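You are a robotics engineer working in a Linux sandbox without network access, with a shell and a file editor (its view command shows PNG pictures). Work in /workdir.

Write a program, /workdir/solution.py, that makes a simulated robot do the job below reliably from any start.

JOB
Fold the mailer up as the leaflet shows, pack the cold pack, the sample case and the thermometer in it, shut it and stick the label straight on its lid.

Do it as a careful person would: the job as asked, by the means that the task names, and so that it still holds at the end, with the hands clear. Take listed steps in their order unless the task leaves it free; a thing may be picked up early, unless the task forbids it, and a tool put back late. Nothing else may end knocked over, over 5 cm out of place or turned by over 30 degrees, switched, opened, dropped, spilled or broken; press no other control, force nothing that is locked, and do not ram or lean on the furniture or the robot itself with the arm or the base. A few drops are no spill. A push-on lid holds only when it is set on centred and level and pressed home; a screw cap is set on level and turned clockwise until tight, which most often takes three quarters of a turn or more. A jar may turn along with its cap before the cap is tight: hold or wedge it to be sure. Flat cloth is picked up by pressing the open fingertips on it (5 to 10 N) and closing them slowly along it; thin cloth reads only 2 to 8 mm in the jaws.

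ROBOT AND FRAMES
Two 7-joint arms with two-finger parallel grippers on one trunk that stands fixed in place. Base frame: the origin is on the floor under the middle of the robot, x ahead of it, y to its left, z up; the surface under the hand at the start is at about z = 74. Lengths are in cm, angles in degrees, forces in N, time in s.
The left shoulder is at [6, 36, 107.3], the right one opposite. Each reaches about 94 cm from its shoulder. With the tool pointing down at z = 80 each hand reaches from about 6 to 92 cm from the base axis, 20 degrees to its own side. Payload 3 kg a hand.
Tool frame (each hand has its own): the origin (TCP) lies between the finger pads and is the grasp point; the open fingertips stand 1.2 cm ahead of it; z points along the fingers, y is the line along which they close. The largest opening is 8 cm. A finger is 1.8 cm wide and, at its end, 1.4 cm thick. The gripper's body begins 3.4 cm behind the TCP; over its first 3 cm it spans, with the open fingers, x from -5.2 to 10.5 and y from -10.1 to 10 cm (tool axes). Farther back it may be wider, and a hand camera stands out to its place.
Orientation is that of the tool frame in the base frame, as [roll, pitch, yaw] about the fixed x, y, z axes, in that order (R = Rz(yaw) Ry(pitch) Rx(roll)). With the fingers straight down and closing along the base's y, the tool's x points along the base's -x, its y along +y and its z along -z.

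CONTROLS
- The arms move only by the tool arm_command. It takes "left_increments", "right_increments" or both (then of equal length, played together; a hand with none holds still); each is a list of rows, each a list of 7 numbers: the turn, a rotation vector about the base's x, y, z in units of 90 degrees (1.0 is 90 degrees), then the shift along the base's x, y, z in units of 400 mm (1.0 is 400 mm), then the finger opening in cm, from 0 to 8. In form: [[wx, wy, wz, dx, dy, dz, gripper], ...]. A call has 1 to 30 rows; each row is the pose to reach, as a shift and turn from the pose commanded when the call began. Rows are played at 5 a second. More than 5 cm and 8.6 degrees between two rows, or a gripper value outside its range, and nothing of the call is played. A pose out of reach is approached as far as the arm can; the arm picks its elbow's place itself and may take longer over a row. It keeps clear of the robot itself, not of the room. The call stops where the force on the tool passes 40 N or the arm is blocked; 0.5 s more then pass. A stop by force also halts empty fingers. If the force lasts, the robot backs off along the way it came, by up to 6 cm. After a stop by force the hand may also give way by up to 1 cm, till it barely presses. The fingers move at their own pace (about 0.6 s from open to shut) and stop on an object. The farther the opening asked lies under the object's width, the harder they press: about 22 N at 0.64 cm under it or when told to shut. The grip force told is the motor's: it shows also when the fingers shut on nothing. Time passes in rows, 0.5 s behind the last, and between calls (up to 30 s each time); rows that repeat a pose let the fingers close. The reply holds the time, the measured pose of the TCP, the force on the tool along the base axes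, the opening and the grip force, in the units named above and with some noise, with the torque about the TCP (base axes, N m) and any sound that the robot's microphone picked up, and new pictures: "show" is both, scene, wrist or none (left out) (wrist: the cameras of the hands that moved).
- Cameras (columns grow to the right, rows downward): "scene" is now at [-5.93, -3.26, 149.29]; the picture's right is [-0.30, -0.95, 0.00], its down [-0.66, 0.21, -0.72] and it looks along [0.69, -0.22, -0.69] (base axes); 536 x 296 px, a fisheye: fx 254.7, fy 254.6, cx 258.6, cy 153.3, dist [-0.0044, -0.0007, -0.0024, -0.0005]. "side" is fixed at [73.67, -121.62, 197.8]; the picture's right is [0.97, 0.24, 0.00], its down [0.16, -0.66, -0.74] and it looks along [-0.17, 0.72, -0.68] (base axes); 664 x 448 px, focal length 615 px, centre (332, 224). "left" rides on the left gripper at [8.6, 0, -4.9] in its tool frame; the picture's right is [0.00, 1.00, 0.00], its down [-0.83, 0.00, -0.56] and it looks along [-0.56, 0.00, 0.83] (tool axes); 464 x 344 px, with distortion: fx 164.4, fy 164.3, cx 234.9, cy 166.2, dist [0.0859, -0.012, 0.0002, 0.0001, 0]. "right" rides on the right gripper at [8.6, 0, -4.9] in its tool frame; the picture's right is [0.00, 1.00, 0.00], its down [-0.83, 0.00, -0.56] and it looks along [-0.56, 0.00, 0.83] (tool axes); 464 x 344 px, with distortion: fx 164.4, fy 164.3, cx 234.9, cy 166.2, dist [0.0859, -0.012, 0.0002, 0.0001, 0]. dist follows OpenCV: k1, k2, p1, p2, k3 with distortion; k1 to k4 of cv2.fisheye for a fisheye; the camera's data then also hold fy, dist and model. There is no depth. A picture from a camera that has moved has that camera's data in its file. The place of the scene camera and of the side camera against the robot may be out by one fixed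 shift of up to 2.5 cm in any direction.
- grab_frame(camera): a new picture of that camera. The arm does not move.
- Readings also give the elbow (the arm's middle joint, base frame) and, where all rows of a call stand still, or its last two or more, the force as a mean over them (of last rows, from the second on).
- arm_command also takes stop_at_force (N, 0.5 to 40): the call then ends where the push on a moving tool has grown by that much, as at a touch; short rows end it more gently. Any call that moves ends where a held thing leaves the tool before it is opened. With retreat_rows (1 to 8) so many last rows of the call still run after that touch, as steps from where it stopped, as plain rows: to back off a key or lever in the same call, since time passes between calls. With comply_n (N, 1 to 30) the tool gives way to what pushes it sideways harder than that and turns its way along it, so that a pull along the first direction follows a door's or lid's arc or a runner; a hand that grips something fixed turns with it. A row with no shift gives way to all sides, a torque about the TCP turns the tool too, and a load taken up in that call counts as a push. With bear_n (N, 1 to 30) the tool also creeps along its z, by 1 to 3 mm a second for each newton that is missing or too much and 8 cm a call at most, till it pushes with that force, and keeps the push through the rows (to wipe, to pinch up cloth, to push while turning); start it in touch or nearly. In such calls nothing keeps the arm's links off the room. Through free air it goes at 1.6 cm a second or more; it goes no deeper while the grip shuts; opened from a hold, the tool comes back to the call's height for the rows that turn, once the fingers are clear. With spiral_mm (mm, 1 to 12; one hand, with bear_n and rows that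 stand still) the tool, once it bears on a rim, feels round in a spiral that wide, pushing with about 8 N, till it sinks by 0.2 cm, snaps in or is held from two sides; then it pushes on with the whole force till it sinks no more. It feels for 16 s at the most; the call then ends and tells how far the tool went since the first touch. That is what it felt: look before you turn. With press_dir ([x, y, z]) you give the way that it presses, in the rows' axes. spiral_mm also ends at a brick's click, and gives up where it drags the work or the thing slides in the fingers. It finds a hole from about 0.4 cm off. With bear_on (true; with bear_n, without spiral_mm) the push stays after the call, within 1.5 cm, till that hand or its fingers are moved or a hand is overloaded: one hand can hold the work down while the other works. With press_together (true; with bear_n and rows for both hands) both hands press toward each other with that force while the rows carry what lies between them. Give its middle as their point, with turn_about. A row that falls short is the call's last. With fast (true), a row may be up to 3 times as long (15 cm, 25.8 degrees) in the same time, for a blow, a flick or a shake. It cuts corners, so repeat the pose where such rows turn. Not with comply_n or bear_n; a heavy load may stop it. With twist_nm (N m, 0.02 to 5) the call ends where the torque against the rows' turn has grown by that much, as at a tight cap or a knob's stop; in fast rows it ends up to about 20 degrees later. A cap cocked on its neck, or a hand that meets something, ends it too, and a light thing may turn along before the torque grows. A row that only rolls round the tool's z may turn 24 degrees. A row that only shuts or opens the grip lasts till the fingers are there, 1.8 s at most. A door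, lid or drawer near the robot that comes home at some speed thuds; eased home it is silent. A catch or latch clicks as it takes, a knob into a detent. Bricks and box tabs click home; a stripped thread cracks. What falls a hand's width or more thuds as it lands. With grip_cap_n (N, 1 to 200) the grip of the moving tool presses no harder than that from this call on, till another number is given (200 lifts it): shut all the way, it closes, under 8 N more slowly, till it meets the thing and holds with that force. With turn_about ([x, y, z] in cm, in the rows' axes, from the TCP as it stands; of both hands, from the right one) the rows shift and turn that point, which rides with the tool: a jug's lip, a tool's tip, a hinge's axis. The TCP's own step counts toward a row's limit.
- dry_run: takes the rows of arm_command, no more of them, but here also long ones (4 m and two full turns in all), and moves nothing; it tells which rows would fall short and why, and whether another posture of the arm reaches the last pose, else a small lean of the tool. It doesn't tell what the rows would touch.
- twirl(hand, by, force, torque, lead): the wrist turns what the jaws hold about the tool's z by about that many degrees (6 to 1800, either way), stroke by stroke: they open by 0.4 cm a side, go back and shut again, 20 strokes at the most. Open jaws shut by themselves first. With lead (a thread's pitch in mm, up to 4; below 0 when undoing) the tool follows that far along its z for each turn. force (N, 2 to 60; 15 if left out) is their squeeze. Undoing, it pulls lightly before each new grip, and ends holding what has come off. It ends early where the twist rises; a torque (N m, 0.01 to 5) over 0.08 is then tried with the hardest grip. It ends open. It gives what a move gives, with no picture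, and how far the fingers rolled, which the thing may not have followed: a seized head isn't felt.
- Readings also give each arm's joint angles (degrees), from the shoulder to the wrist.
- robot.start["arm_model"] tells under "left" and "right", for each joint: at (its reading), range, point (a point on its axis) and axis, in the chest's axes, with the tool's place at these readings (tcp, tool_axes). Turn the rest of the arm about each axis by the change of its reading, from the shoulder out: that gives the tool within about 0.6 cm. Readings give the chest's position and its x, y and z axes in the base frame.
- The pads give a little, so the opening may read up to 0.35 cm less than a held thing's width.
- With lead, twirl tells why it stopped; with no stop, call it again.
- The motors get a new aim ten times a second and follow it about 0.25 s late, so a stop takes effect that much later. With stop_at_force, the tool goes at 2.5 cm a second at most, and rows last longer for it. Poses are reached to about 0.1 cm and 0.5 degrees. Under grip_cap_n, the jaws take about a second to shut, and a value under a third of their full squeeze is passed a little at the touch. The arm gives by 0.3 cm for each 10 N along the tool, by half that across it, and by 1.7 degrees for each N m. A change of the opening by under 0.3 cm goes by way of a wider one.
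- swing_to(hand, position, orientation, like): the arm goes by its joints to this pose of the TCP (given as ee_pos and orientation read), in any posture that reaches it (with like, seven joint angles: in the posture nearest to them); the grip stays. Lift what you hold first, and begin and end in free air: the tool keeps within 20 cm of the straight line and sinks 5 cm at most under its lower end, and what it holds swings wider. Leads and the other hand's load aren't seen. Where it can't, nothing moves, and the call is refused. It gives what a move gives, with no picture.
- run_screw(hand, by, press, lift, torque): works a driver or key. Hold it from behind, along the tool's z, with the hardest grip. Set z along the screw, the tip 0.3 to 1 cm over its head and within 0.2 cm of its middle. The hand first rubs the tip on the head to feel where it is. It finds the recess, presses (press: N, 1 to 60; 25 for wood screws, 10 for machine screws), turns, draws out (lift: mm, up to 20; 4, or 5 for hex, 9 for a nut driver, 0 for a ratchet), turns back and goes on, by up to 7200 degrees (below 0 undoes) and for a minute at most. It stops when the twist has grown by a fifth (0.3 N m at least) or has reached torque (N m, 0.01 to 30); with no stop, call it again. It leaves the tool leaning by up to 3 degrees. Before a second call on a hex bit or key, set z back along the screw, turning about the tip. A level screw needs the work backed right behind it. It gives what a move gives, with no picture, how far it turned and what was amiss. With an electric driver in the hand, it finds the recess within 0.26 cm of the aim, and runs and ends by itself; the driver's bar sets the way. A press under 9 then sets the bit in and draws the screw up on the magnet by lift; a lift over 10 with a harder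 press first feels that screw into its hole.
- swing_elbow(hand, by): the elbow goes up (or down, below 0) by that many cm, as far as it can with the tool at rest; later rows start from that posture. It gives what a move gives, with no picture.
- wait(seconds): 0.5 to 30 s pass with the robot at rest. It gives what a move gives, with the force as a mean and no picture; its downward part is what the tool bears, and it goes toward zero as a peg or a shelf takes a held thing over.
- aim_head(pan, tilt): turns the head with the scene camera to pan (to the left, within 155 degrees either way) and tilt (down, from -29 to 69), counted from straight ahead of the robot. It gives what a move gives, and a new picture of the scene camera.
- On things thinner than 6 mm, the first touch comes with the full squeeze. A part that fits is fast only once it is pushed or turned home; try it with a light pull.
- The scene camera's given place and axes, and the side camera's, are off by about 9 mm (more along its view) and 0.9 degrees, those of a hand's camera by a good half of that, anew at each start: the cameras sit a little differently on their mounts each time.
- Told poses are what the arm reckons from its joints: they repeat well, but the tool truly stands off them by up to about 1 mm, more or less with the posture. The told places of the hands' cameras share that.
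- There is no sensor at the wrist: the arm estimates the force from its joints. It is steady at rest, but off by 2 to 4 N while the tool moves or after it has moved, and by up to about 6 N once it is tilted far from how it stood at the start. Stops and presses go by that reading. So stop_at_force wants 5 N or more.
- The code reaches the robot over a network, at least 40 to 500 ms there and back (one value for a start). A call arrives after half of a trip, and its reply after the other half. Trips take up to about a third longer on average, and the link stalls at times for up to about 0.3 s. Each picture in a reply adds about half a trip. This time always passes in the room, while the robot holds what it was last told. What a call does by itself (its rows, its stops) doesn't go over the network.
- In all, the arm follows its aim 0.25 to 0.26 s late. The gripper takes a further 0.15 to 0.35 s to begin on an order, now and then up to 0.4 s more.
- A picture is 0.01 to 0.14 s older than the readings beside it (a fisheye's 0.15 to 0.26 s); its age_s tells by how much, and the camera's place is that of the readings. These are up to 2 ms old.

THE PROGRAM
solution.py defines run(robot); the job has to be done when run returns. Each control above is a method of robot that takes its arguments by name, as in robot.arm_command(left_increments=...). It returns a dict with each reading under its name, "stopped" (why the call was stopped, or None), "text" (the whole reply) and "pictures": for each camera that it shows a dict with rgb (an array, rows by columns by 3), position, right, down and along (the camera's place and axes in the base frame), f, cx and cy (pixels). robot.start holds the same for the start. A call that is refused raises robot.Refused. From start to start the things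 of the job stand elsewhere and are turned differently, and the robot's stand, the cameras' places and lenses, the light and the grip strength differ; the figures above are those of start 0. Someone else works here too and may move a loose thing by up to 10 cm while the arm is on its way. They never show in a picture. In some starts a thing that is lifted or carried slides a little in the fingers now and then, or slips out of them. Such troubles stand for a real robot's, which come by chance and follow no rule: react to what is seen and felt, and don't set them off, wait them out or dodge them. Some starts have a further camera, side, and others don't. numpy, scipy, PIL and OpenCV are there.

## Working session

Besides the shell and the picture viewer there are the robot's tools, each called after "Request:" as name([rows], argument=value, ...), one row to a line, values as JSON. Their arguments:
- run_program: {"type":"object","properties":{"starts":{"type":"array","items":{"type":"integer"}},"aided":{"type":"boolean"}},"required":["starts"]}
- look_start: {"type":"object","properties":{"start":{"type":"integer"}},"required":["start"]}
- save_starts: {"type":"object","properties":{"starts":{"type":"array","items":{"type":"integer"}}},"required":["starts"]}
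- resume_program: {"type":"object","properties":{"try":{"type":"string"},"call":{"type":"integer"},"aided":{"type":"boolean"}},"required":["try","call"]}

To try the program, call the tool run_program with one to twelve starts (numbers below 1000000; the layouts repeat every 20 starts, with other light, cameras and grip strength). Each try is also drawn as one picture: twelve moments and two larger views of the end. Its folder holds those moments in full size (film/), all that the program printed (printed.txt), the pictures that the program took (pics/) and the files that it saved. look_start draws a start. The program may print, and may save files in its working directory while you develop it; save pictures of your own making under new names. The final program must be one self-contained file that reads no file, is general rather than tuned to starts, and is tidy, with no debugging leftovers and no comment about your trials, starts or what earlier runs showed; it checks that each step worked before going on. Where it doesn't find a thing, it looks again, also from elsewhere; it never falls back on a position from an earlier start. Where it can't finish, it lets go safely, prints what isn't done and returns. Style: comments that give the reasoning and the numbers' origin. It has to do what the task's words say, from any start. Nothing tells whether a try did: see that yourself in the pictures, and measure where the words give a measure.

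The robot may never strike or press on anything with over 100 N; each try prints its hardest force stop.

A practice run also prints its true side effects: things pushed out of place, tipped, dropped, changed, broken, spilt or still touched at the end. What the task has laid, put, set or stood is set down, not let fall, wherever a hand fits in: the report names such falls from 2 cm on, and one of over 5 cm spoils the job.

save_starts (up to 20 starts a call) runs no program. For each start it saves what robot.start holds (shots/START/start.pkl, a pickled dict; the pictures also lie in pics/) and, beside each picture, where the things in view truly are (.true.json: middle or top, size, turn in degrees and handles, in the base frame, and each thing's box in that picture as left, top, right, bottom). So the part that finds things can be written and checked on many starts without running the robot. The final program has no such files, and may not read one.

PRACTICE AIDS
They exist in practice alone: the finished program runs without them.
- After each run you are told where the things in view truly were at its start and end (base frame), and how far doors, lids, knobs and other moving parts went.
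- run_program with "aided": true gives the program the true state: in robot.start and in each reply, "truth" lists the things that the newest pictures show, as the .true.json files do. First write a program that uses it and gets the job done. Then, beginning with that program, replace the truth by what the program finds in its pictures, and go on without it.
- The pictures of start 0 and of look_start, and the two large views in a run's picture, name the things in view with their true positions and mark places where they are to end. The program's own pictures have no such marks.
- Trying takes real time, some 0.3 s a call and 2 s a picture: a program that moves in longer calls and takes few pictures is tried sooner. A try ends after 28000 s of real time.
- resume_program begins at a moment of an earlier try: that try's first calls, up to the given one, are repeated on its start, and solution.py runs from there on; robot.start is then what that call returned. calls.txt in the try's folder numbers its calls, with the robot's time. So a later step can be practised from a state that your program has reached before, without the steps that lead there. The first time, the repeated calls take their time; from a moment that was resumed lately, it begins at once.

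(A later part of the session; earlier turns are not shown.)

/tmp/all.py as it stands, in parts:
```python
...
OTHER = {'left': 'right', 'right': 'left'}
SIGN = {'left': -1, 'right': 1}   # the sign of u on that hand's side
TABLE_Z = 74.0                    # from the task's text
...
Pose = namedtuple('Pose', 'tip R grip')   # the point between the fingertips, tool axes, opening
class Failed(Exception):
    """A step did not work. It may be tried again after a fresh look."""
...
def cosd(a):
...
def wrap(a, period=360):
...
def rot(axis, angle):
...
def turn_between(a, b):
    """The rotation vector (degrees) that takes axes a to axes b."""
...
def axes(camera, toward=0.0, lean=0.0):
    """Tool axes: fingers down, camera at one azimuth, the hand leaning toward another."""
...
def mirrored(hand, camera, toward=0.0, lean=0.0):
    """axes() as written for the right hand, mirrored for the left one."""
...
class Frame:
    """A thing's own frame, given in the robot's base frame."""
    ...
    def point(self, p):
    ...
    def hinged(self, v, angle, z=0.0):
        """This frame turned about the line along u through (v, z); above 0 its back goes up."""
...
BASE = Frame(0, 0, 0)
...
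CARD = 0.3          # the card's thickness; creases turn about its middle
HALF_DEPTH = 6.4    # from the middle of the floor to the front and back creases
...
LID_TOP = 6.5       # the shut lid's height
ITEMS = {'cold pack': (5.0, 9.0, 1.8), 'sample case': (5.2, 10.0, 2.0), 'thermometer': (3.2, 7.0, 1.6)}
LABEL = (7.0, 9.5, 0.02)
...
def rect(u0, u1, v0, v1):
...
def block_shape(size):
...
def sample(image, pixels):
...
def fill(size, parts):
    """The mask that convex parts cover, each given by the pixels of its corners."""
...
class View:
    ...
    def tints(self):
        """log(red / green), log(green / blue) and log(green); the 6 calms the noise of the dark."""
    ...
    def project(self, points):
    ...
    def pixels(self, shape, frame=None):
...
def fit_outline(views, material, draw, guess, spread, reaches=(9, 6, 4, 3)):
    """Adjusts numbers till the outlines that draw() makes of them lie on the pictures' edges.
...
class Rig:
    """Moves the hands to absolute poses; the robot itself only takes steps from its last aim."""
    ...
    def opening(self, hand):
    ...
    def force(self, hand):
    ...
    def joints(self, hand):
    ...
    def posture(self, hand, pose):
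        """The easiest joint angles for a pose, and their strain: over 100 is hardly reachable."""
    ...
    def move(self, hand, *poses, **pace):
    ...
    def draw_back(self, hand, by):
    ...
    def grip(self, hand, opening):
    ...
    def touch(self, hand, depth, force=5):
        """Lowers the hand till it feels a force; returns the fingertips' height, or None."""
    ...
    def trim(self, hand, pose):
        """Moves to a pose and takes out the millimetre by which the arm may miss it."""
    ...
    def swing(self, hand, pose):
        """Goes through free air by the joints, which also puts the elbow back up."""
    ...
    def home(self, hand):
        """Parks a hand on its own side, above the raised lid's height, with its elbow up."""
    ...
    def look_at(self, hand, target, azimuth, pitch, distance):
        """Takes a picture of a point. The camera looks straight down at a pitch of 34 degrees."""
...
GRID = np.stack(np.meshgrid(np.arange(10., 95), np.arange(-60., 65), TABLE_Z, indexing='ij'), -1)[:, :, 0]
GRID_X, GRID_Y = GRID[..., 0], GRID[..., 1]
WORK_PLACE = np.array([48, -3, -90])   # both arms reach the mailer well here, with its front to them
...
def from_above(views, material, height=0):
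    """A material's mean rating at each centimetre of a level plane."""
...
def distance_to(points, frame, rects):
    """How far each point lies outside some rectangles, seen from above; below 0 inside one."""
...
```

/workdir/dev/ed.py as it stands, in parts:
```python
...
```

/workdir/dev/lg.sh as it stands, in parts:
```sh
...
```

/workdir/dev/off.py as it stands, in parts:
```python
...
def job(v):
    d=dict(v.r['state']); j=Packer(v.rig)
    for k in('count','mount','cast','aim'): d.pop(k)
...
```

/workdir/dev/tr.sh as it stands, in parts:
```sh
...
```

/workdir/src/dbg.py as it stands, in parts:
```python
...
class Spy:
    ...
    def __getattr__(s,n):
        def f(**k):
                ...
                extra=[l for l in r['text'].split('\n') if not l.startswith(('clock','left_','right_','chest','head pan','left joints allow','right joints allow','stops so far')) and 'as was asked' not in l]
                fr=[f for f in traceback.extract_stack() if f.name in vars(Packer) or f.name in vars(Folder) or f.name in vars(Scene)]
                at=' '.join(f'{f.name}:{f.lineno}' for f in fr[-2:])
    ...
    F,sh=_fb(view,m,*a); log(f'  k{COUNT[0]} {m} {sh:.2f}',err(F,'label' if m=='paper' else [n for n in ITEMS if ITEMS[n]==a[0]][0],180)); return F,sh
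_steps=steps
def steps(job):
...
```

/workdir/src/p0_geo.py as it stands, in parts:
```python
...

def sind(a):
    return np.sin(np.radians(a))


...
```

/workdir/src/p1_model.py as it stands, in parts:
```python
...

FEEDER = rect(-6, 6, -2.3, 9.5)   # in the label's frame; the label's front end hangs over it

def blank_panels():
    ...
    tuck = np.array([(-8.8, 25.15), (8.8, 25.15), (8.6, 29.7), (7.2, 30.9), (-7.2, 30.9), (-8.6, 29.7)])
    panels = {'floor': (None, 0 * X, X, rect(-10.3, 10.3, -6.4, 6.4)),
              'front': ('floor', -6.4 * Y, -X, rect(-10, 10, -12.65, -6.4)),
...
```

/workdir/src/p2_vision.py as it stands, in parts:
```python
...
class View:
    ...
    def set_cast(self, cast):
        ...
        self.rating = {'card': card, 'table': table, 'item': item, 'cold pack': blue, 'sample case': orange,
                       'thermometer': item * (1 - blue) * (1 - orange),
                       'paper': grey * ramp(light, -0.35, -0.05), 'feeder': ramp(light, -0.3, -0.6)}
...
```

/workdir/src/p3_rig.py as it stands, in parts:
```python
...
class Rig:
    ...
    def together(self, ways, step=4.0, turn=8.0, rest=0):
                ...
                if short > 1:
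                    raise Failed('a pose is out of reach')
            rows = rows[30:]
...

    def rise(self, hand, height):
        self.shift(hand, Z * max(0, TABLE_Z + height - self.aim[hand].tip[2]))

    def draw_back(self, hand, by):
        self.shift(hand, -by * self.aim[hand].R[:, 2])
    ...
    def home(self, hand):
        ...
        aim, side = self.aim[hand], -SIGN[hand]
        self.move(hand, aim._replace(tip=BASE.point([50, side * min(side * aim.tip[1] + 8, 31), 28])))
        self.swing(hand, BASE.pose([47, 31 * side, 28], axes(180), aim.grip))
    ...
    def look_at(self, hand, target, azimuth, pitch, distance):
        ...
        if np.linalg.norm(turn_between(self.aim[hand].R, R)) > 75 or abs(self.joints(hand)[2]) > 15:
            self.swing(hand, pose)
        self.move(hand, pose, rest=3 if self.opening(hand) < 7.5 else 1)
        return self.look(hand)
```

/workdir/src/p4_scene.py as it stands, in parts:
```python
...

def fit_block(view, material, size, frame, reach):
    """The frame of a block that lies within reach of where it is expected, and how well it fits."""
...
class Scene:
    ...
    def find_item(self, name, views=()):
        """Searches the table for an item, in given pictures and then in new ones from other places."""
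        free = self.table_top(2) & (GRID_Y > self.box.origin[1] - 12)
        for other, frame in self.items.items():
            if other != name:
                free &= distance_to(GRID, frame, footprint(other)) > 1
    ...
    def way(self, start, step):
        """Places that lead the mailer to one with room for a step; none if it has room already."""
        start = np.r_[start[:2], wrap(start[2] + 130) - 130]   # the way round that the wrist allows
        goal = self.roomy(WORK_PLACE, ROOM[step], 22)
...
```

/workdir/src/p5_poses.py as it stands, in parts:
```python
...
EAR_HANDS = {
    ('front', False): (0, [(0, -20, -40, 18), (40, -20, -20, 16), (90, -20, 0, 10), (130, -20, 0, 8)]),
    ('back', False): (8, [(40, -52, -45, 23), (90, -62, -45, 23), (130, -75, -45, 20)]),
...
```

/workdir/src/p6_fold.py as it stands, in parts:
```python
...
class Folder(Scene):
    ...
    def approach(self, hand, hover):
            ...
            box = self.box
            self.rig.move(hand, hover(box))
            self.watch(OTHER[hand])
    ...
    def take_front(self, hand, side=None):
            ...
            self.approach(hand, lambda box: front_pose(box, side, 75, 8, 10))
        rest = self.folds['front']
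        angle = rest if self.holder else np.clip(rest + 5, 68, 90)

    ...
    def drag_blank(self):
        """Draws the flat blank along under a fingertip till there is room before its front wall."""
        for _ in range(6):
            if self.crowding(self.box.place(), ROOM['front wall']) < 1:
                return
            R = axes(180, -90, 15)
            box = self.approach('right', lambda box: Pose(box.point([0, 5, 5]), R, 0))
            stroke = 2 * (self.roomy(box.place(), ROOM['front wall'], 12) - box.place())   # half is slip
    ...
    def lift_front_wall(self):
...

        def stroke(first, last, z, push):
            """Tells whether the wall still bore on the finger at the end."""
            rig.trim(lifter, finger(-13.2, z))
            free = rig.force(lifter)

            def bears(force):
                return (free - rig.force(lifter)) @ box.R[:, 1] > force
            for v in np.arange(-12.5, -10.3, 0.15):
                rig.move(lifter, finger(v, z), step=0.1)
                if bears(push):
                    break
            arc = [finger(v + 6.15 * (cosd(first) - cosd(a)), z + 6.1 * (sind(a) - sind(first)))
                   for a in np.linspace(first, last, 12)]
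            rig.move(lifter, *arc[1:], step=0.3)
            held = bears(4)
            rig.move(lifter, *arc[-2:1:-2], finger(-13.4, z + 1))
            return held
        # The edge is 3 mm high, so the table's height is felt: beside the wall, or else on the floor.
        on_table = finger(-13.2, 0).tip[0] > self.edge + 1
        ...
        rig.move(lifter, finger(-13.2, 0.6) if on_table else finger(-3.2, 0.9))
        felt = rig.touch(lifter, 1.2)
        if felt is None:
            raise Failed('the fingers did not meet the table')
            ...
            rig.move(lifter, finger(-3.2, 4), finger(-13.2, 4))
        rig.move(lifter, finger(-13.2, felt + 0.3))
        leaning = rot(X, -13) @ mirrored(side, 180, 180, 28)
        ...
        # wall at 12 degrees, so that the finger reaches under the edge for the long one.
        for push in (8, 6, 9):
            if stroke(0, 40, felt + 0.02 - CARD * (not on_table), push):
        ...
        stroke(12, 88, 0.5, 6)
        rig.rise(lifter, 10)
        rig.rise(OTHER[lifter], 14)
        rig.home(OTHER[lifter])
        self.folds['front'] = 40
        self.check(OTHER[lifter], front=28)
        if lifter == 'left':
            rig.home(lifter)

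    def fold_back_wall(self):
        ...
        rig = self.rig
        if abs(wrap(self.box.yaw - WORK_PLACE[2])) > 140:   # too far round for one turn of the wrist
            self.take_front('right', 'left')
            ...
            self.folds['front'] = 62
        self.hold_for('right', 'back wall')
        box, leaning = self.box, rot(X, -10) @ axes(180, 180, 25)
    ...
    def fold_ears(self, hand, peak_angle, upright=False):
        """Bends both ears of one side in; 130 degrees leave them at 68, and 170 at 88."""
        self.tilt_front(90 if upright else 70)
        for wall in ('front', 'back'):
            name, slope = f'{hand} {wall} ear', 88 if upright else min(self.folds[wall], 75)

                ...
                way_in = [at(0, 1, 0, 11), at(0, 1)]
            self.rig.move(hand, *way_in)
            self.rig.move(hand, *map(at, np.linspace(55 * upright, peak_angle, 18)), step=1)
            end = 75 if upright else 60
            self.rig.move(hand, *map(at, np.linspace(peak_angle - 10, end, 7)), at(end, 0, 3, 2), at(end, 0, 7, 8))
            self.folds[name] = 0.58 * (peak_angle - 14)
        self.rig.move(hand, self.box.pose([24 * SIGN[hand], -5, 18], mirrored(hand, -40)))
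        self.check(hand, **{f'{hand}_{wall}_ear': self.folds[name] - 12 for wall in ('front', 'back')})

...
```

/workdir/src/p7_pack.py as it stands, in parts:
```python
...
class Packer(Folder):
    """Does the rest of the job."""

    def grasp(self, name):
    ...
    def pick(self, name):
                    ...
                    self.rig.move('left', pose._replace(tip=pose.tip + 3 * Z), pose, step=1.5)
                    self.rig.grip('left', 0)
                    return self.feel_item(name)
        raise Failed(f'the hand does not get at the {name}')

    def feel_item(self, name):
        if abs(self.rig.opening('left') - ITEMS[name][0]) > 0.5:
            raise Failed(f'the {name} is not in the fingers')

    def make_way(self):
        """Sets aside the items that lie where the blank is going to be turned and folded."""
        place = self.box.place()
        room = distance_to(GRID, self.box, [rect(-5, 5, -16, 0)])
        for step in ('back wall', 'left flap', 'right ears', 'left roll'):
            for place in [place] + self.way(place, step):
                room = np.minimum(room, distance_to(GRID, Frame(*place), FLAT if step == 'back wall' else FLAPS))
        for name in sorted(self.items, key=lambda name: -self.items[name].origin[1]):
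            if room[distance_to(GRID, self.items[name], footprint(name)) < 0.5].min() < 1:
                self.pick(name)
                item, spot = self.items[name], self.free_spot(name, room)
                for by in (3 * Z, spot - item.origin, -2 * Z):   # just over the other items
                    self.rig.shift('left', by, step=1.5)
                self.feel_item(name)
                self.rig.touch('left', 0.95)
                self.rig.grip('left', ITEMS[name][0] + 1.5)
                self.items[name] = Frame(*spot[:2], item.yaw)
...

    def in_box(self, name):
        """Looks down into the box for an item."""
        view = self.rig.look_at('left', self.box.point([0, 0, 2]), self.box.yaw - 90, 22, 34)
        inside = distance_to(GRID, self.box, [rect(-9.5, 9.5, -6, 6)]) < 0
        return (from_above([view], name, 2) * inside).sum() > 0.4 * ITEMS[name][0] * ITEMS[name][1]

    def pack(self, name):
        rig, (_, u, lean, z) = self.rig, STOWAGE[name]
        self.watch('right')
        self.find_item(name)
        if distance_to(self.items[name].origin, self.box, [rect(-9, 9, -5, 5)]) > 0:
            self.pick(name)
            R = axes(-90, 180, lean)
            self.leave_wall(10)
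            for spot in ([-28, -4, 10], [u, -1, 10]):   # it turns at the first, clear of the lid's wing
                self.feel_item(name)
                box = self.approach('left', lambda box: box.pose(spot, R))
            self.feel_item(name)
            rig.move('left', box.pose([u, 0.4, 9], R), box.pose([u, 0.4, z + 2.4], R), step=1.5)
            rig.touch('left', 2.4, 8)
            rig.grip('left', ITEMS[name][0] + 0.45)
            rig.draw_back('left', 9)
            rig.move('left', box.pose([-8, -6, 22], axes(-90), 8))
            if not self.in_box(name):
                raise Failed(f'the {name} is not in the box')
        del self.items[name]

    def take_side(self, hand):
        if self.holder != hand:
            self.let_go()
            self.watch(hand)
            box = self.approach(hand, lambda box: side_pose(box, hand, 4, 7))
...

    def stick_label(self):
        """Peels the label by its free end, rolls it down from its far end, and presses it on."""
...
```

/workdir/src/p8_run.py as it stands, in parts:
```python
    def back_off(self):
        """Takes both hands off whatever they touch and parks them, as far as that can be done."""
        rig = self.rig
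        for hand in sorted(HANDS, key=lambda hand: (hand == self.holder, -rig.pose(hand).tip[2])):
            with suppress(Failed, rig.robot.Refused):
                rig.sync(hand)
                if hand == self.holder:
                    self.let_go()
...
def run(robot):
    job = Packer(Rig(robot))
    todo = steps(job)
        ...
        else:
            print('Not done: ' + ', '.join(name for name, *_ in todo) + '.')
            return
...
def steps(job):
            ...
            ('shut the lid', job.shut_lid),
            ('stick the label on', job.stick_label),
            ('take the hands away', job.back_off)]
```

```bash
cd /workdir/dev; cat > e.py <<'E'
from ed import *
# ---- rig
rep('p0','''def sind(a):''','''class OutOfReach(Failed):
    """The arm did not get to a pose from the posture that it was in."""


def sind(a):''')
rep('p3',"raise Failed('a pose is out of reach')","raise OutOfReach('a pose is out of reach')")
cut('p3',"    def rise(self","    def draw_back",'''    def travel(self, hand, pose):
        """Goes through free air: straight, unless the elbow has strayed or the wrist flipped over."""
        _, _, elbow, _, forearm, wrist, _ = self.joints(hand)
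        twisted = abs(elbow) > 35 or abs(forearm) > 140 or wrist < -10
        with suppress(OutOfReach):
            if not twisted or min(self.aim[hand].tip[2], pose.tip[2]) < TABLE_Z + 11:   # a swing may dip 5 cm
                return self.move(hand, pose)
        self.swing(hand, pose)
        self.move(hand, pose)

    def rise(self, hand, height):
        for stop in (min(12, height), height):
            aim = self.aim[hand]
            if aim.tip[2] < TABLE_Z + stop - 0.1:
                self.travel(hand, aim._replace(tip=np.r_[aim.tip[:2], TABLE_Z + stop]))

''')
rep('p3',"self.move(hand, aim._replace(tip=BASE.point([50,","self.travel(hand, aim._replace(tip=BASE.point([50,")
rep('p3','''            self.swing(hand, pose)
        self.move(hand, pose, rest=3 if self.opening(hand) < 7.5 else 1)
''','''            self.swing(hand, pose)
        if self.distance({hand: pose}) > 1:
            self.travel(hand, pose)
        if self.opening(hand) < 7.5:
            self.grip(hand, 8)
''')
# ---- ears
cut('p5',"    ('front', False)","\n\n",'''    ('front', False): (0, [(0, -20, -27, 27), (40, -20, -17, 24), (90, -20, 0, 16), (130, -20, 0, 12)]),
    ('back', False): (8, [(0, -47, -33, 30), (40, -66, -32, 27), (90, -100, -22, 22), (130, -102, -50, 13),
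                          (170, -102, -70, 15)]),
    ('front', True): (8, [(40, -70, -10, 14), (90, -75, 0, 12), (130, -85, 20, 10), (170, -85, 50, 12)]),
    ('back', True): (8, [(40, -56, -38, 24), (90, -68, -50, 26), (130, -80, -68, 25), (170, -102, -78, 24)])}''')
rep('p6','''            self.rig.move(hand, *way_in)
            self.rig.move(hand, *map(at, np.linspace(55 * upright, peak_angle, 18)), step=1)
''','''            self.rig.move(hand, *way_in)
            free = self.rig.force(hand)
            self.rig.move(hand, *map(at, np.linspace(55 * upright, peak_angle, 18)), step=1)
            caught |= np.linalg.norm((self.rig.force(hand) - free)[:2]) > 7   # an ear takes 2 N
''')
rep('p6','''        self.tilt_front(90 if upright else 70)
''','''        self.tilt_front(90 if upright else 70)
        caught = False
''')
rep('p6','''        self.rig.move(hand, self.box.pose([24 * SIGN[hand], -5, 18], mirrored(hand, -40)))
''','''        self.rig.travel(hand, self.box.pose([24 * SIGN[hand], -2, 18], mirrored(hand, -40), 8))
        if caught:
            raise Failed('the hand has caught on the card')
''')
# ---- front wall
cut('p6',"        def stroke(first","        # The edge is 3 mm high",'''        def stroke(first, last, z, push):
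            """Rubs the wall up from one angle to another; tells whether the finger met it at all."""
            rig.trim(lifter, finger(-13.2, z))
            free = rig.force(lifter)
            for v in np.arange(-12.5, -10.6, 0.15):
                rig.move(lifter, finger(v, z), step=0.1)
                felt = (free - rig.force(lifter)) @ box.R[:, 1]
                if felt > push:
                    break
            if felt > 3.5:
                # The mailer creeps 1.5 mm under the first push, and the finger has to keep up.
                arc = [finger(v + 6.15 * (cosd(first) - cosd(a)) + np.interp(a, [0, 12], [0, 0.15]) * (first == 0),
                              z + 6.1 * (sind(a) - sind(first))) for a in np.linspace(first, last, 12)]
                rig.move(lifter, *arc[1:], step=0.3)
                rig.move(lifter, *arc[-2:1:-2])
            rig.move(lifter, finger(-13.4, z + 0.5))
            return felt > 3.5
''')
rep('p6',"        felt = rig.touch(lifter, 1.2)\n        if felt is None:","        ground = rig.touch(lifter, 1.2)\n        if ground is None:")
rep('p6',"finger(-13.2, felt + 0.3)","finger(-13.2, ground + 0.3)")
cut('p6',"        for push in (8, 6, 9)","        rig.rise(lifter, 10)",'''        for _ in range(6):
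            stroke(0, 40, ground + 0.02 - CARD * (not on_table), 8.5)
            if stroke(12, 88, 0.65, 6):
                break
''')
rep('p6','''        rig = self.rig
        self.drag_blank()
''','''        rig = self.rig
        if self.folds['front'] > 28:
            return self.check('left', front=28)
        self.drag_blank()
''')
rep('p6','''        rig.home(OTHER[lifter])
        self.folds['front'] = 40
        self.check(OTHER[lifter], front=28)
        if lifter == 'left':
            rig.home(lifter)
''','''        self.folds['front'] = 40
        rig.home(OTHER[lifter])
        self.check(OTHER[lifter], front=28)
        rig.home(lifter)
''')
cut('p6',"        if abs(wrap(self.box.yaw - WORK_PLACE[2])) > 140","        self.hold_for('right', 'back wall')",'''        askew = facing(self.box.yaw) - WORK_PLACE[2]
        if abs(askew) > 40:   # the hand that the wall faces turns it, as far as its wrist allows
            hand = 'left' if askew < 0 else 'right'
            self.take_front(hand, OTHER[hand])
            self.carry([p for p in self.way(self.box.place(), 'back wall') if abs(p[2] - WORK_PLACE[2]) > 27])
            self.let_go()
            rig.home(hand)
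            self.folds['front'] = 62
''')
rep('p6','''        rest = self.folds['front']
''','''        if side != hand:   # this hand is going to lean over to the other one's side
            rig.home(OTHER[hand])
        rest = self.folds['front']
''')
rep('p4',"wrap(start[2] + 130) - 130]   # the way round that the wrist allows","facing(start[2])]")
rep('p4','''def fit_block(''','''def facing(yaw):
    """The mailer's yaw, counted so that a half turn takes its front round by the left."""
    return wrap(yaw + 130) - 130


def fit_block(''')
# ---- items
rep('p4',"& (GRID_Y > self.box.origin[1] - 12)\n","& (GRID_Y > self.box.origin[1] - 12)\n        free &= distance_to(GRID, self.box, [FLOOR]) > 0\n")
rep('p1',"FEEDER = rect","FLOOR = rect(-10.3, 10.3, -HALF_DEPTH, HALF_DEPTH)\nFEEDER = rect")
rep('p1',"X, rect(-10.3, 10.3, -6.4, 6.4)),","X, FLOOR),")
rep('p7','''    """Does the rest of the job."""
''','''    """Packs the box and shuts it."""

    def __init__(self, rig):
        super().__init__(rig)
        self.picked_at = None   # where the left hand took up the item that it carries
''')
rep('p7','''                    self.rig.grip('left', 0)
                    return''','''                    self.rig.grip('left', 0)
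                    self.picked_at = pose
                    return''')
rep('p7','''> 0.5:
            raise Failed(f'the {name} is not in the fingers')
''','''> 0.5:
            raise Failed(f'the {name} is not in the fingers')

    def release(self, by):
        self.picked_at = None
        self.rig.grip('left', self.rig.opening('left') + by)

    def put_back(self):
        """Sets a carried item down where it came from."""
        rig, pose = self.rig, self.picked_at
        if pose and rig.opening('left') > 1:
            rig.rise('left', 12)
            rig.travel('left', Pose(pose.tip + 12 * Z, pose.R, 0))
            rig.move('left', Pose(pose.tip + 3 * Z, pose.R, 0))
            rig.touch('left', 3)
            self.release(1.5)
        self.picked_at = None
''')
rep('p7',"self.rig.grip('left', ITEMS[name][0] + 1.5)","self.release(1.6)")
cut('p7',"    def in_box","    def take_side",'''    def in_box(self, name):
        """Looks down into the box for an item's colour; glare may hide it from one place."""
        for turn, pitch in ((-90, 22), (-90, 5), (-150, 10)):
            view = self.rig.look_at('left', self.box.point([0, 0, 2]), self.box.yaw + turn, pitch, 34)
            seen = from_above([view], 'dark' if name == 'thermometer' else name, 2)
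            if seen[distance_to(GRID, self.box, [FLOOR]) < -0.8].sum() > 0.2 * np.prod(ITEMS[name][:2]):
                return True
        return False

    def pack(self, name):
        rig, (_, u, lean, z) = self.rig, STOWAGE[name]
        self.watch('right')
        if name in self.items or not self.in_box(name):   # one that slipped may have landed inside
            self.find_item(name)
            self.pick(name)
            del self.items[name]
            R = axes(-90, 180, lean)
            self.leave_wall(10)
            for spot in ([-28, -4, 10], [u, -1, 10]):   # it turns at the first, clear of the lid's wing
                self.feel_item(name)
                box = self.approach('left', lambda box: box.pose(spot, R))
            self.feel_item(name)
            rig.move('left', box.pose([u, 0.4, 9], R), box.pose([u, 0.4, z + 2.4], R), step=1.5)
            rig.touch('left', 2.4, 8)
            self.release(0.55)
            rig.draw_back('left', 9)
            rig.move('left', box.pose([-8, -6, 22], axes(-90), 8))
            if not self.in_box(name):
                raise Failed(f'the {name} is not in the box')

''')
rep('p2',"'thermometer': item * (1 - blue) * (1 - orange),","'thermometer': item * (1 - blue) * (1 - orange), 'dark': dark,")
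# ---- label
cut('p7',"    def stick_label",None,'''
# The label is held 1.5 cm from its free end, sloping down from the fingers: the least slope at
# which the hand's body clears the table.
PINCH, SLOPE = -3.25, 42


class Labeller(Packer):
    """Takes the label from its feeder to the lid."""

    def __init__(self, rig):
        super().__init__(rig)
        self.hold = None   # of the label in the right hand: its shift (u, v), and the hand's turn on it

    def label_pose(self, frame, v, z, grip=0):
        """The pose that brings the label's pinched spot to (v, z) over a frame, in line with it."""
        *shift, turn = self.hold
        return frame.pose([0, v, z] - rot(X, -SLOPE) @ [*shift, 0],
                          rot(X, 90 - SLOPE) @ axes(180 * (turn > 0), 0, turn), grip)

    def label_place(self):
        """As in the leaflet: upright on the lid, a little right of its middle."""
        return Frame(*self.box.point(1.5 * X)[:2], self.box.yaw, TABLE_Z + LID_TOP)

    def peel_label(self):
        rig = self.rig
        rig.home('left')

        def astride(back, grip, up=0):
            return self.label_pose(self.label, -2.35 - back * cosd(SLOPE), back * sind(SLOPE) + up, grip)

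        def strain(turn):   # the fingers come from a corner: the arm can't get straight before the feeder
            self.hold = (0, 0, turn)
            return abs(turn) + sum(rig.posture('right', self.label_pose(frame, PINCH, 1))[1]
                                   for frame in (self.label, self.label_place()))
        self.see_label()
        self.hold = (0, 0, min((45, -45, 60, -60), key=strain))
        rig.swing('right', astride(6, 5, 8))
        rig.move('right', astride(4, 5), astride(1.2, 5), step=1)
        rig.move('right', astride(1.2, 2.5, 0.2), rest=3)
        rig.move('right', astride(1.2, 0, 0.6), rest=3)
        rig.move('right', *[self.label_pose(self.label, *spot) for spot in
                            ((-3.25, 1.8), (-2.95, 2.8), (-2.45, 4.8), (-2.25, 7.8))], step=0.3)
        rig.rise('right', 18)

    def holds_label(self):
        return self.hold is not None and self.rig.opening('right') < 0.15

    def inspect(self, hover):
        """The left camera, from behind, measures the box's place and how the label sits in the hand."""
        for azimuth, pitch, distance in ((55, -8, 42), (70, -15, 40), (45, 5, 46)):
            view = self.rig.look_at('left', self.box.point([-3, 0, 8]), azimuth, pitch, distance)
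            held = hover.hinged(PINCH, -SLOPE)

            def draw(values):
                u, v, turn, droop = values
                corners = (block_shape(LABEL)[0] - PINCH * Y) @ (rot(X, -droop) @ rot(Z, turn)).T
                return [view.pixels([corners + [u, v + PINCH, 0]], held)]
            guesses = itertools.product((-1, 0, 1), (0, 1), range(-40, 41, 10), (0, 10))
            guess = max(guesses, key=lambda values: view.votes['paper'][
                fill(view.votes['paper'].shape, [draw(values)[0][0] / 2]) > 0].sum())
            off, share = fit_outline([view], 'paper', draw, guess, np.array([1, 0.5, 10, 5]), (5, 4, 3))
            if self.see_box(view) and share > 0.6:
                return off[:3]
        raise Failed('the label is not in sight in the fingers')

    def roll_label_on(self, frame):
        """Its far end lands first; the fingers then open a little and slip off its near end."""
        rig = self.rig
        rig.move('right', self.label_pose(frame, -1, 9))
        rig.move('right', *[self.label_pose(frame, *spot) for spot in
                            ((-1, 6.3), (-2.15, 5), (-2.95, 3.6), (-3.3, 2.5), (-3.35, 1.8))], step=0.3)
        rig.move('right', self.label_pose(frame, -2.95, 2.25, 1.2), rest=3)
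        rig.move('right', self.label_pose(frame, -7, 2.25, 1.2), step=0.2)
        self.hold = None
        rig.rise('right', 18)

    def lay_label(self):
        if not self.holds_label():
            self.check('left', lid=84)
            self.peel_label()
        for _ in range(3):
            place = self.label_place()
            hover = Frame(*place.point(2.25 * Y)[:2], place.yaw, place.origin[2] + 10)
            self.rig.travel('right', self.label_pose(hover, PINCH, 0))
            u, v, turn = self.inspect(hover)
            self.hold = np.add(self.hold, (u, v, -turn))
            if apart(place, self.label_place()) < 1 and abs(turn) < 5:
                break
        self.roll_label_on(self.label_place())

    def press_label(self):
        rig, place = self.rig, self.label_place()
        rig.home('left')
        rig.swing('right', place.pose([0, 3, 10], axes(-90)))
        for v in (3.8, 1.9, 0, -1.9, -3.8):   # a fingertip's width at a time, toward the loose end
            rig.move('right', place.pose([0, v, 2.5], axes(-90), 2), place.pose([0, v, 0.6], axes(-90), 2))
            rig.touch('right', 1.3)
            rig.rise('right', 9)
        rig.rise('right', 14)
        for turn, pitch in ((-90, 25), (-45, 10)):
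            view = rig.look_at('right', place.origin, place.yaw + turn, pitch, 26)
            label, share = fit_block(view, 'paper', LABEL, place, 4)
            if share > 0.6 and abs(wrap(label.yaw - place.yaw, 180)) < 8:
                return
        raise Failed('the label does not lie straight on the lid')
''')
rep('p8',"            ('stick the label on', job.stick_label),\n","            ('lay the label on', job.lay_label),\n            ('press the label on', job.press_label),\n")
rep('p8',"job = Packer(","job = Labeller(")
rep('p8',"""        rig = self.rig
""","""        rig = self.rig
        with suppress(Failed, rig.robot.Refused):
            self.put_back()
""")
rep('p8',"""            print('Not done""","""            if job.holds_label():   # back onto the feeder with it
                with suppress(Failed, robot.Refused):
                    job.roll_label_on(job.label)
            print('Not done""")
rep('p6',"            self.rig.move(hand, hover(box))","            self.rig.travel(hand, hover(box))")
rep('dbg',"if f.name in vars(Packer) or","if f.name in vars(Packer) or f.name in vars(Labeller) or")
rep('dbg',"_steps=steps","""_ins=Labeller.inspect
def ins(s,h):
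    r=_ins(s,h); log('  inspect',fm(r),NEW.get('label',{}).get('centre'),NEW.get('label',{}).get('yaw'),'hold',fm(s.hold)); return r
Labeller.inspect=ins
_steps=steps""")
E
python e.py && sed -i 's/j=Packer(/j=Labeller(/' off.py && cat > v.py <<'E'
from off import *
for k in (43,54):
    v=K('066_start24',k); j=job(v)
    print([round(from_above([v],m,2)[distance_to(GRID,j.box,[FLOOR])<-.8].sum(),1) for m in('cold pack','sample case','dark')], from_above([v],'dark',2)[distance_to(GRID,j.items['thermometer'],footprint('thermometer'))<2].sum())
# sign of the turn
j.hold=(0,0,-45); a=j.label_pose(BASE,0,0); j.hold=(0,0,-55); b=j.label_pose(BASE,0,0); print(rot(X,42)@turn_between(a.R,b.R))
E
python v.py; cd ..; T=1 dev/mk.py 99 'runs/066_start24/state18_*'
```

```text
[np.float32(17.1), np.float32(0.0), np.float32(3.8)] 5.7581234
[np.float32(15.4), np.float32(34.5), np.float32(4.4)] 6.0798197
[-1.32365835e-15 -1.22857997e-15 -1.00000000e+01]
resume runs/066_start24/state18_457.pkl call 457
```

```bash
cd /workdir/dev; cat > e.py <<'E'
from ed import *
cut('p7',"    def in_box","    def pack",'''    def look_inside(self):
        """The tints at each square centimetre inside the box, always seen from the same place."""
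        view = self.rig.look_at('left', self.box.point([0, 0, 2]), self.box.yaw - 90, 22, 34)
        spots = np.dstack(np.meshgrid(np.arange(-8.5, 9), np.arange(-5., 6), 2))
        return sample(view.tints(), view.project(self.box.point(spots)))

    def in_box(self, name):
        """Whether the inside has changed over much of an item's area; glare spoils its own colour."""
        now = self.look_inside()
        changed = np.linalg.norm((now - self.inside) * [1, 1, 0.4], axis=-1) > 0.25
        if changed.sum() < 0.5 * np.prod(ITEMS[name][:2]):
            return False
        self.inside = now
        return True

''')
rep('p7',"""that it carries
""","""that it carries
        self.inside = None      # what the box looked like inside before that item
""")
rep('p7',"""        self.watch('right')
        if name in self.items""","""        self.watch('right')
        if self.inside is None:
            self.inside = self.look_inside()
        if name in self.items""")
rep('p2'," 'dark': dark,","")
E
python e.py; cat > v.py <<'E'
from off import *
a=[]
for k in (43,54):
    v=K('066_start24',k); j=job(v); j.rig.look_at=lambda *a:v; a.append(j.look_inside())
np.set_printoptions(linewidth=200); print((np.linalg.norm((a[0]-a[1])*[1,1,.4],axis=-1)*100).astype(int))
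E
python v.py;  cd ..; T=1 dev/mk.py 99 'runs/066_start24/state18_*'
```

```text
[[  3   5  10  13  17  16  12   3   1   0   0   0   1   4   1   2   1   1]
 [  4  13  31  37  35  33  19   6   4   0   2   6   2   3   6  10   3   1]
 [  5  15  40  39  37  39  16   9   6   2   2   4   1   1   1   8   7   1]
 [  6  19  40  32  37  37  16   7   6   4   5   6   2   2   2   4   7   3]
 [  5  21  34  35  35  36  22  10   5   2   2   8   1   1   1   1   8   0]
 [  6  33  46  52  67  77  61  11   7   3   3   9   2   0   0   2  11   1]
 [  7  37  55  61  72  85  68  12   6   4   2   8   1   1   1   6  11   1]
 [  8  39  69  62  63  85  71  12   7   4   4   8   2   3   0   6   9   5]
 [ 10  37  69  66  83 100  81  13   7   4   1   7   1   1   5   6   9   7]
 [  8  35  88  84  89 103  82   9   4   2   4  10   2   2   1   2  10   5]
 [  9  29  86  92  94  97  70   6   4   3   2  11   2   3   2   2   3   4]]
resume runs/066_start24/state18_457.pkl call 457
```

Request:
resume_program(try="066_start24", call=457, aided=true)

```text
start 24: the program ran to its end; ended at 959 s after 52 calls; force stops 0; side effects: none; picture: runs/068_start24/film.png
truly, at the start (base frame, cm): mailer middle [38.1, -4.2, 74.1], turned -112.0 degrees; cold pack middle [60.7, 26.3, 74.9], turned -154.0 degrees; mailer inside top [38.5, -4.4, 74.3], turned -112.0 degrees; sample case middle [42.6, 44.2, 75.0], turned 91.0 degrees; thermometer middle [42.0, 27.4, 74.8], turned 145.0 degrees; label middle [57.4, -38.0, 81.5], turned -80.0 degrees; mailer tuck flap middle [64.0, -14.9, 74.1], turned to -0.0 degrees (shut 90.0, open 0.0); mailer right lid wing middle [51.4, -22.2, 74.1], turned to 0.0 degrees (shut 90.0, open 0.0); mailer lid middle [55.6, -11.4, 74.1], turned to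 -0.0 degrees (shut 90.0, open 0.0); label feeder middle [60.9, -37.4, 77.7], turned -80.0 degrees; mailer left inner wall middle [45.9, 14.7, 74.1], turned to 0.0 degrees (shut 90.0, open 0.0); mailer back wall middle [47.0, -7.9, 74.1], turned to -0.0 degrees (shut 90.0, open 0.0); mailer right back ear middle [42.0, -19.7, 74.1], turned to 0.0 degrees (shut 90.0, open 0.0); mailer left lid wing middle [60.1, -0.8, 74.1], turned to 0.0 degrees (shut 90.0, open 0.0); mailer left wall top middle [44.6, 11.5, 74.1], turned to 0.0 degrees (shut 90.0, open 0.0); mailer left outer wall middle [43.2, 8.3, 74.1], turned to 0.0 degrees (shut 90.0, open 0.0)
truly, at the end (base frame, cm): mailer middle [47.1, 0.9, 74.1], turned -90.0 degrees; thermometer middle [38.9, 32.9, 74.8], turned 144.0 degrees; label middle [60.0, 0.8, 74.0], turned -174.0 degrees; label feeder middle [60.9, -37.4, 77.7], turned -80.0 degrees; mailer left wall top middle [47.1, 10.9, 80.5], turned to 80.1 degrees (shut 90.0, open 0.0); mailer right wall top middle [47.1, -9.1, 80.5], turned to 79.5 degrees (shut 90.0, open 0.0); mailer left outer wall middle [47.1, 11.2, 77.3], turned to 89.6 degrees (shut 90.0, open 0.0); mailer left lid wing middle [47.2, 10.1, 77.9], turned to 89.1 degrees (shut 90.0, open 0.0); mailer left front ear middle [43.2, 10.9, 77.5], turned to 89.7 degrees (shut 90.0, open 0.0); mailer left inner wall middle [47.1, 10.5, 77.5], turned to 99.1 degrees (shut 90.0, open 0.0); mailer right outer wall middle [47.1, -9.5, 77.3], turned to 89.6 degrees (shut 90.0, open 0.0); mailer right front ear middle [43.2, -9.1, 77.5], turned to 89.6 degrees (shut 90.0, open 0.0); mailer right lid wing middle [47.2, -8.3, 77.9], turned to 89.5 degrees (shut 90.0, open 0.0); mailer right inner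 wall middle [47.1, -8.7, 77.5], turned to 99.8 degrees (shut 90.0, open 0.0); mailer lid middle [47.2, 0.9, 80.2], turned to 91.9 degrees (shut 90.0, open 0.0); mailer tuck flap middle [41.0, 0.9, 77.2], turned to 87.4 degrees (shut 90.0, open 0.0)
truly, parts that move: mailer tuck flap turns from 90 (shut) to 0 (open) degrees: -0 at the start, -0.3 to 106.6 on the way, 87.4 at the end; mailer right lid wing turns from 90 (shut) to 0 (open) degrees: 0 at the start, 0 to 166.2 on the way, 89.5 at the end; mailer lid turns from 90 (shut) to 0 (open) degrees: -0 at the start, -0.8 to 91.9 on the way, 91.9 at the end; mailer left inner wall turns from 90 (shut) to 0 (open) degrees: 0 at the start, 0 to 109.7 on the way, 99.1 at the end; mailer back wall turns from 90 (shut) to 0 (open) degrees: -0 at the start, -0 to 135.8 on the way, 90.2 at the end; mailer right back ear turns from 90 (shut) to 0 (open) degrees: 0 at the start, -0.1 to 162.8 on the way, 89.6 at the end; mailer left lid wing turns from 90 (shut) to 0 (open) degrees: 0 at the start, 0 to 164.9 on the way, 89.1 at the end; mailer left wall top turns from 90 (shut) to 0 (open) degrees: 0 at the start, 0 to 99.3 on the way, 80.1 at the end
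```

```bash
cd /workdir; dev/lg.sh; dev/tr.sh 24 457 500 q | cut -c1-200 | sed -E 's/l:.* r:/r:/' | head -34; cd dev; cat > v.py <<'E'
from off import *
mont([show(K('068*',k)) for k in (76,77,78)],3)
E
python v.py
```

```text
## runs/068_start24
== 18 lay the label on call 457 t=858
  k74l 1.00 47,1,-90 err 0.1,0.1,-0.2 L=87 LFE=83/90 LBE=84/90 LO=92/90 LT=76/80 LI=99/99 LW=91/89 RBE=85/90 RO=90/90 RT=81/79
  k75 paper 0.96 57,-38,-79 err 0.0,0.1,0.5
  k76l 0.91 47,1,-90 err 0.1,0.2,-0.5 F=85/84 B=87/89 L=83/92 T=89/87 RFE=90/90 RI=98/100 RW=91/90
  inspect 0.4,0.5,-1.0 [48.6, -0.8, 87.6] -93.0 hold 0.0,0.0,-45.0
== 19 press the label on call 477 t=910
  k77 paper 0.40 59,1,-85 err -1.4,-0.2,89.5
  k78 paper 0.60 58,-1,-89 err -1.8,-1.8,85.0
FAIL Failed('the label does not lie straight on the lid') press_label:1635
  truth BW=90 FW=84 LBE=90 LFE=90 LIW=99 LLW=89 LOW=90 LWT=80 L=92 RBE=90 RFE=90 RIW=100 RLW=90 ROW=90 RWT=80 TF=87 [47.1, 0.9, 74.1] -90.0
PRINT Could not press the label on: the label does not lie straight on the lid.
PRINT Not done: press the label on, take the hands away.
20:32:50
459 @1610 @1556 r:56.89,-24.91,94.35 f-1,-2,-1 o8.01 q-16,108,10,80,-175
460 @1610 @1556 r:56.90,-24.90,94.34 f-1,-0,-0 o8.01 q-16,108,10,80,-175
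461 @1565 @782 r:60.74,-37.93,96.92 f-1,-1,1 o8.01 q-1,98,-1,88,-2
463 @1610 @1567 r:49.87,-38.43,94.10 f1,1,3 o8.01 q0,158,-110,47,26
464 @1610 @1568 r:53.42,-37.76,82.81 f0,1,1 o5.0 q1,146,-119,53,42
465 @1610 @1569 r:53.47,-37.77,83.08 f1,1,2 o2.48 q1,146,-119,53,41
466 @1610 @1570 r:53.60,-37.78,83.63 f3,1,8 o0.07 q1,147,-118,53,41
467 @1610 @1571 r:54.39,-37.60,89.84 f0,3,2 o0.03 q1,148,-113,49,31
468 @1610 @1573 r:54.40,-37.59,92.54 f0,0,1 o0.03 q1,149,-110,47,26
469 @1614 r:45.40,0.32,91.07 f2,1,1 o0.03 q24,113,-63,89,25
470 @1615 @1581 r:45.39,0.33,91.08 f0,1,1 o0.03 q24,113,-63,89,25
472 @1619 @1599 r:45.01,0.86,90.41 f-0,1,-1 o0.03 q24,113,-63,89,26
473 @1619 @1600 r:42.67,0.93,83.20 f1,0,0 o0.03 q22,112,-64,87,33
474 @1619 @1602 r:43.05,0.92,83.67 f0,1,1 o1.23 q22,112,-64,87,33
475 @1619 @1603 r:39.08,0.98,83.63 f-0,0,2 o1.23 q24,116,-62,88,36
476 @1619 @1605 r:38.97,0.96,86.60 f-2,3,1 o1.23 q25,117,-60,89,34
477 @1619 @1605 r:39.07,0.92,92.54 f1,2,1 o1.23 q27,118,-58,91,28
478 @1623 r:39.05,0.95,92.58 f0,3,-1 o1.23 q26,118,-58,91,28
479 @1623 r:39.03,0.96,92.59 f-1,2,-0 o1.23 q26,118,-58,91,28
480 @1624 r:50.04,-0.43,91.70 f-0,0,0 o1.23 q2,123,-0,42,40
481 @1626 r:50.85,-0.47,82.30 f-0,0,1 o2.03 q1,122,-1,31,40
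482 @1627 r:50.86,-0.43,81.75 f1,-1,0 o2.03 q1,122,-1,30,40
483 @1628 r:50.81,-0.44,84.15 f0,-1,0 o2.03 q2,123,-1,33,40
484 @1626 r:48.84,-0.44,82.30 f-1,0,0 o2.03 q2,126,-1,29,41
485 @1627 r:48.86,-0.41,81.71 f-1,-2,1 o2.03 q2,125,-1,29,41
486 @1628 r:48.87,-0.46,84.18 f-2,-1,1 o2.03 q2,126,-1,32,41
487 @1626 r:47.12,-0.42,82.28 f0,1,1 o2.03 q2,128,-2,28,42
488 @1627 r:47.10,-0.44,81.62 f-0,-3,0 o2.03 q2,128,-2,27,42
489 @1628 r:47.09,-0.47,84.20 f-1,-1,0 o2.03 q2,129,-2,30,42
490 @1626 r:45.15,-0.42,82.38 f-0,-1,0 o2.03 q2,132,-2,26,45
491 @1627 r:45.13,-0.44,81.55 f-1,-0,0 o2.03 q2,131,-2,25,45
492 @1628 r:45.12,-0.49,84.15 f-1,0,1 o2.03 q2,132,-2,28,44
493 @1626 r:43.19,-0.35,82.29 f-1,-2,0 o2.03 q3,134,-2,26,46
494 @1627 r:43.20,-0.36,81.49 f-1,-2,1 o2.03 q3,134,-2,25,46
```

View /workdir/pics/m.png

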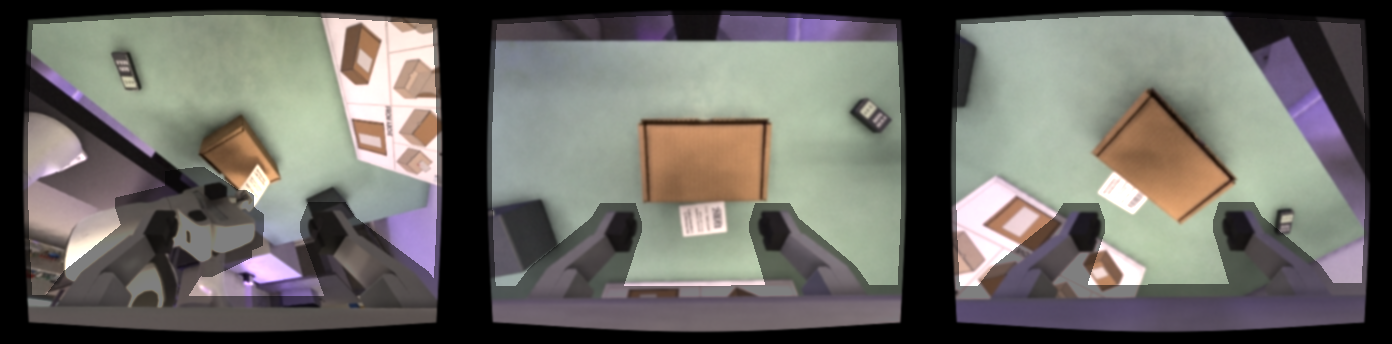

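```bash
cd /workdir; cat dev/ops6.py | head -40; cat dev/e21.py | head -40; cat > src/x.py <<'E'
_m=Rig.move
def move(s,hand,*a,**k):
    if any(f.name=='roll_label_on' for f in traceback.extract_stack()):
        for p in a:
            _m(s,hand,p,**k); peek(f'f{fm(s.force(hand),0)}',('left','side'),'zz'); log(NEW.get('label',{}).get('centre'),NEW.get('label',{}).get('yaw'))
    else: _m(s,hand,*a,**k)
Rig.move=move
E
X=1 T=1 dev/mk.py 18 'runs/066_start24/state18_*'
```

```text
from scipy.optimize import least_squares
def fk(m,q):
    R=np.eye(3); t=np.array([0,0,107.3]); pts=[]
    for i in range(7):
        p=np.array(m['point'][i]); pts.append(R@p+t)
        Ri=rot(m['axis'][i],q[i]-m['at'][i]); t=t+R@(p-Ri@p); R=R@Ri
    return R@m['tcp']+t,R@np.array(m['tool_axes']).T,np.array(pts)
def ik(m,pose,q0):
    rg=np.array(m['range']); q0=np.clip(np.array(q0,float),rg[:,0]+.1,rg[:,1]-.1)
    def f(q):
        p,R,_=fk(m,q); return np.r_[p-pose[0],Rot.from_matrix(R@pose[1].T).as_rotvec(degrees=True)*.2,(q-q0)*.001,q[2]*.001]
    r=least_squares(f,q0,bounds=(rg[:,0],rg[:,1]),max_nfev=60)
    return r.x,np.linalg.norm(r.fun[:6])
def swing3(g,h,pose):
    m=AM[h]
    q,e=min([ik(m,pose,[25,10,0,110,0,55,a]) for a in(-170,-80,10,100)],key=lambda x:round(x[1],1)*1000+abs(x[0][2])+abs(x[0][4])*.3)
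    print('  swing',h,q.round(),round(e,2)); swing2(g,h,pose,[float(x) for x in q])
def lab_axes(a,psi):
    return rot([1,0,0],90-a)@axes(180 if psi>0 else 0,0,psi)
def lab(g,tag,*cams):
    g.T.pop('label',None); g.look(tag,*cams); t=g.T.get('label'); print('   label',t and {k:v for k,v in t.items() if k not in('name','box')})
def run(robot):
    g=Rig(robot); lab(g,'start','scene','side'); F=g.mailer()
    rise(g,'left',22); swing3(g,'left',F.pose([-16,0,12],axes(0,180,70),8))
    L=Frame(*F.pt([1.5,0,0])[:2],F.yaw,80.5)
    a,psi=42,45; A=lab_axes(a,psi)
    P=lambda v,z,o=0,a=a:L.pose([0,v,z],lab_axes(a,psi),o)
    g.move(right=P(-1.25,9),step=2); lab(g,'hover','left','side')
    for v,z in((-1.25,6.3),(-2.4,5),(-3.2,3.6),(-3.55,2.5),(-3.6,1.8)):
        g.move(right=P(v,z),step=.3); g.say(z,L,['right']); lab(g,'lay','left')
    d=np.array([sind(a),cosd(a)])
    g.move(right=P(-3.6+.6*d[0],1.8+.6*d[1],1.2),hold=3); g.say('open',L,['right']); lab(g,'open','left')
    for dv in (1,2,4):
        g.move(right=P(-3.6+.6*d[0]-dv,1.8+.6*d[1],1.2),step=.2); g.say(dv,L,['right']); lab(g,'back','left')
    rise(g,'right',14); A=axes(-90)
    g.move(right=L.pose([0,3,5],A,2))
    for v in (3.6,1.2,-1.2,-3.6):
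        g.move(right=L.pose([0,v,1],A,2)); g.touch('right',1.6,4); g.say(v,L,['right']); g.move(right=L.pose([0,v,1.5],A,2)); lab(g,'press','left')
    rise(g,'right',18); lab(g,'end','left','right')
resume runs/066_start24/state18_457.pkl call 457
```

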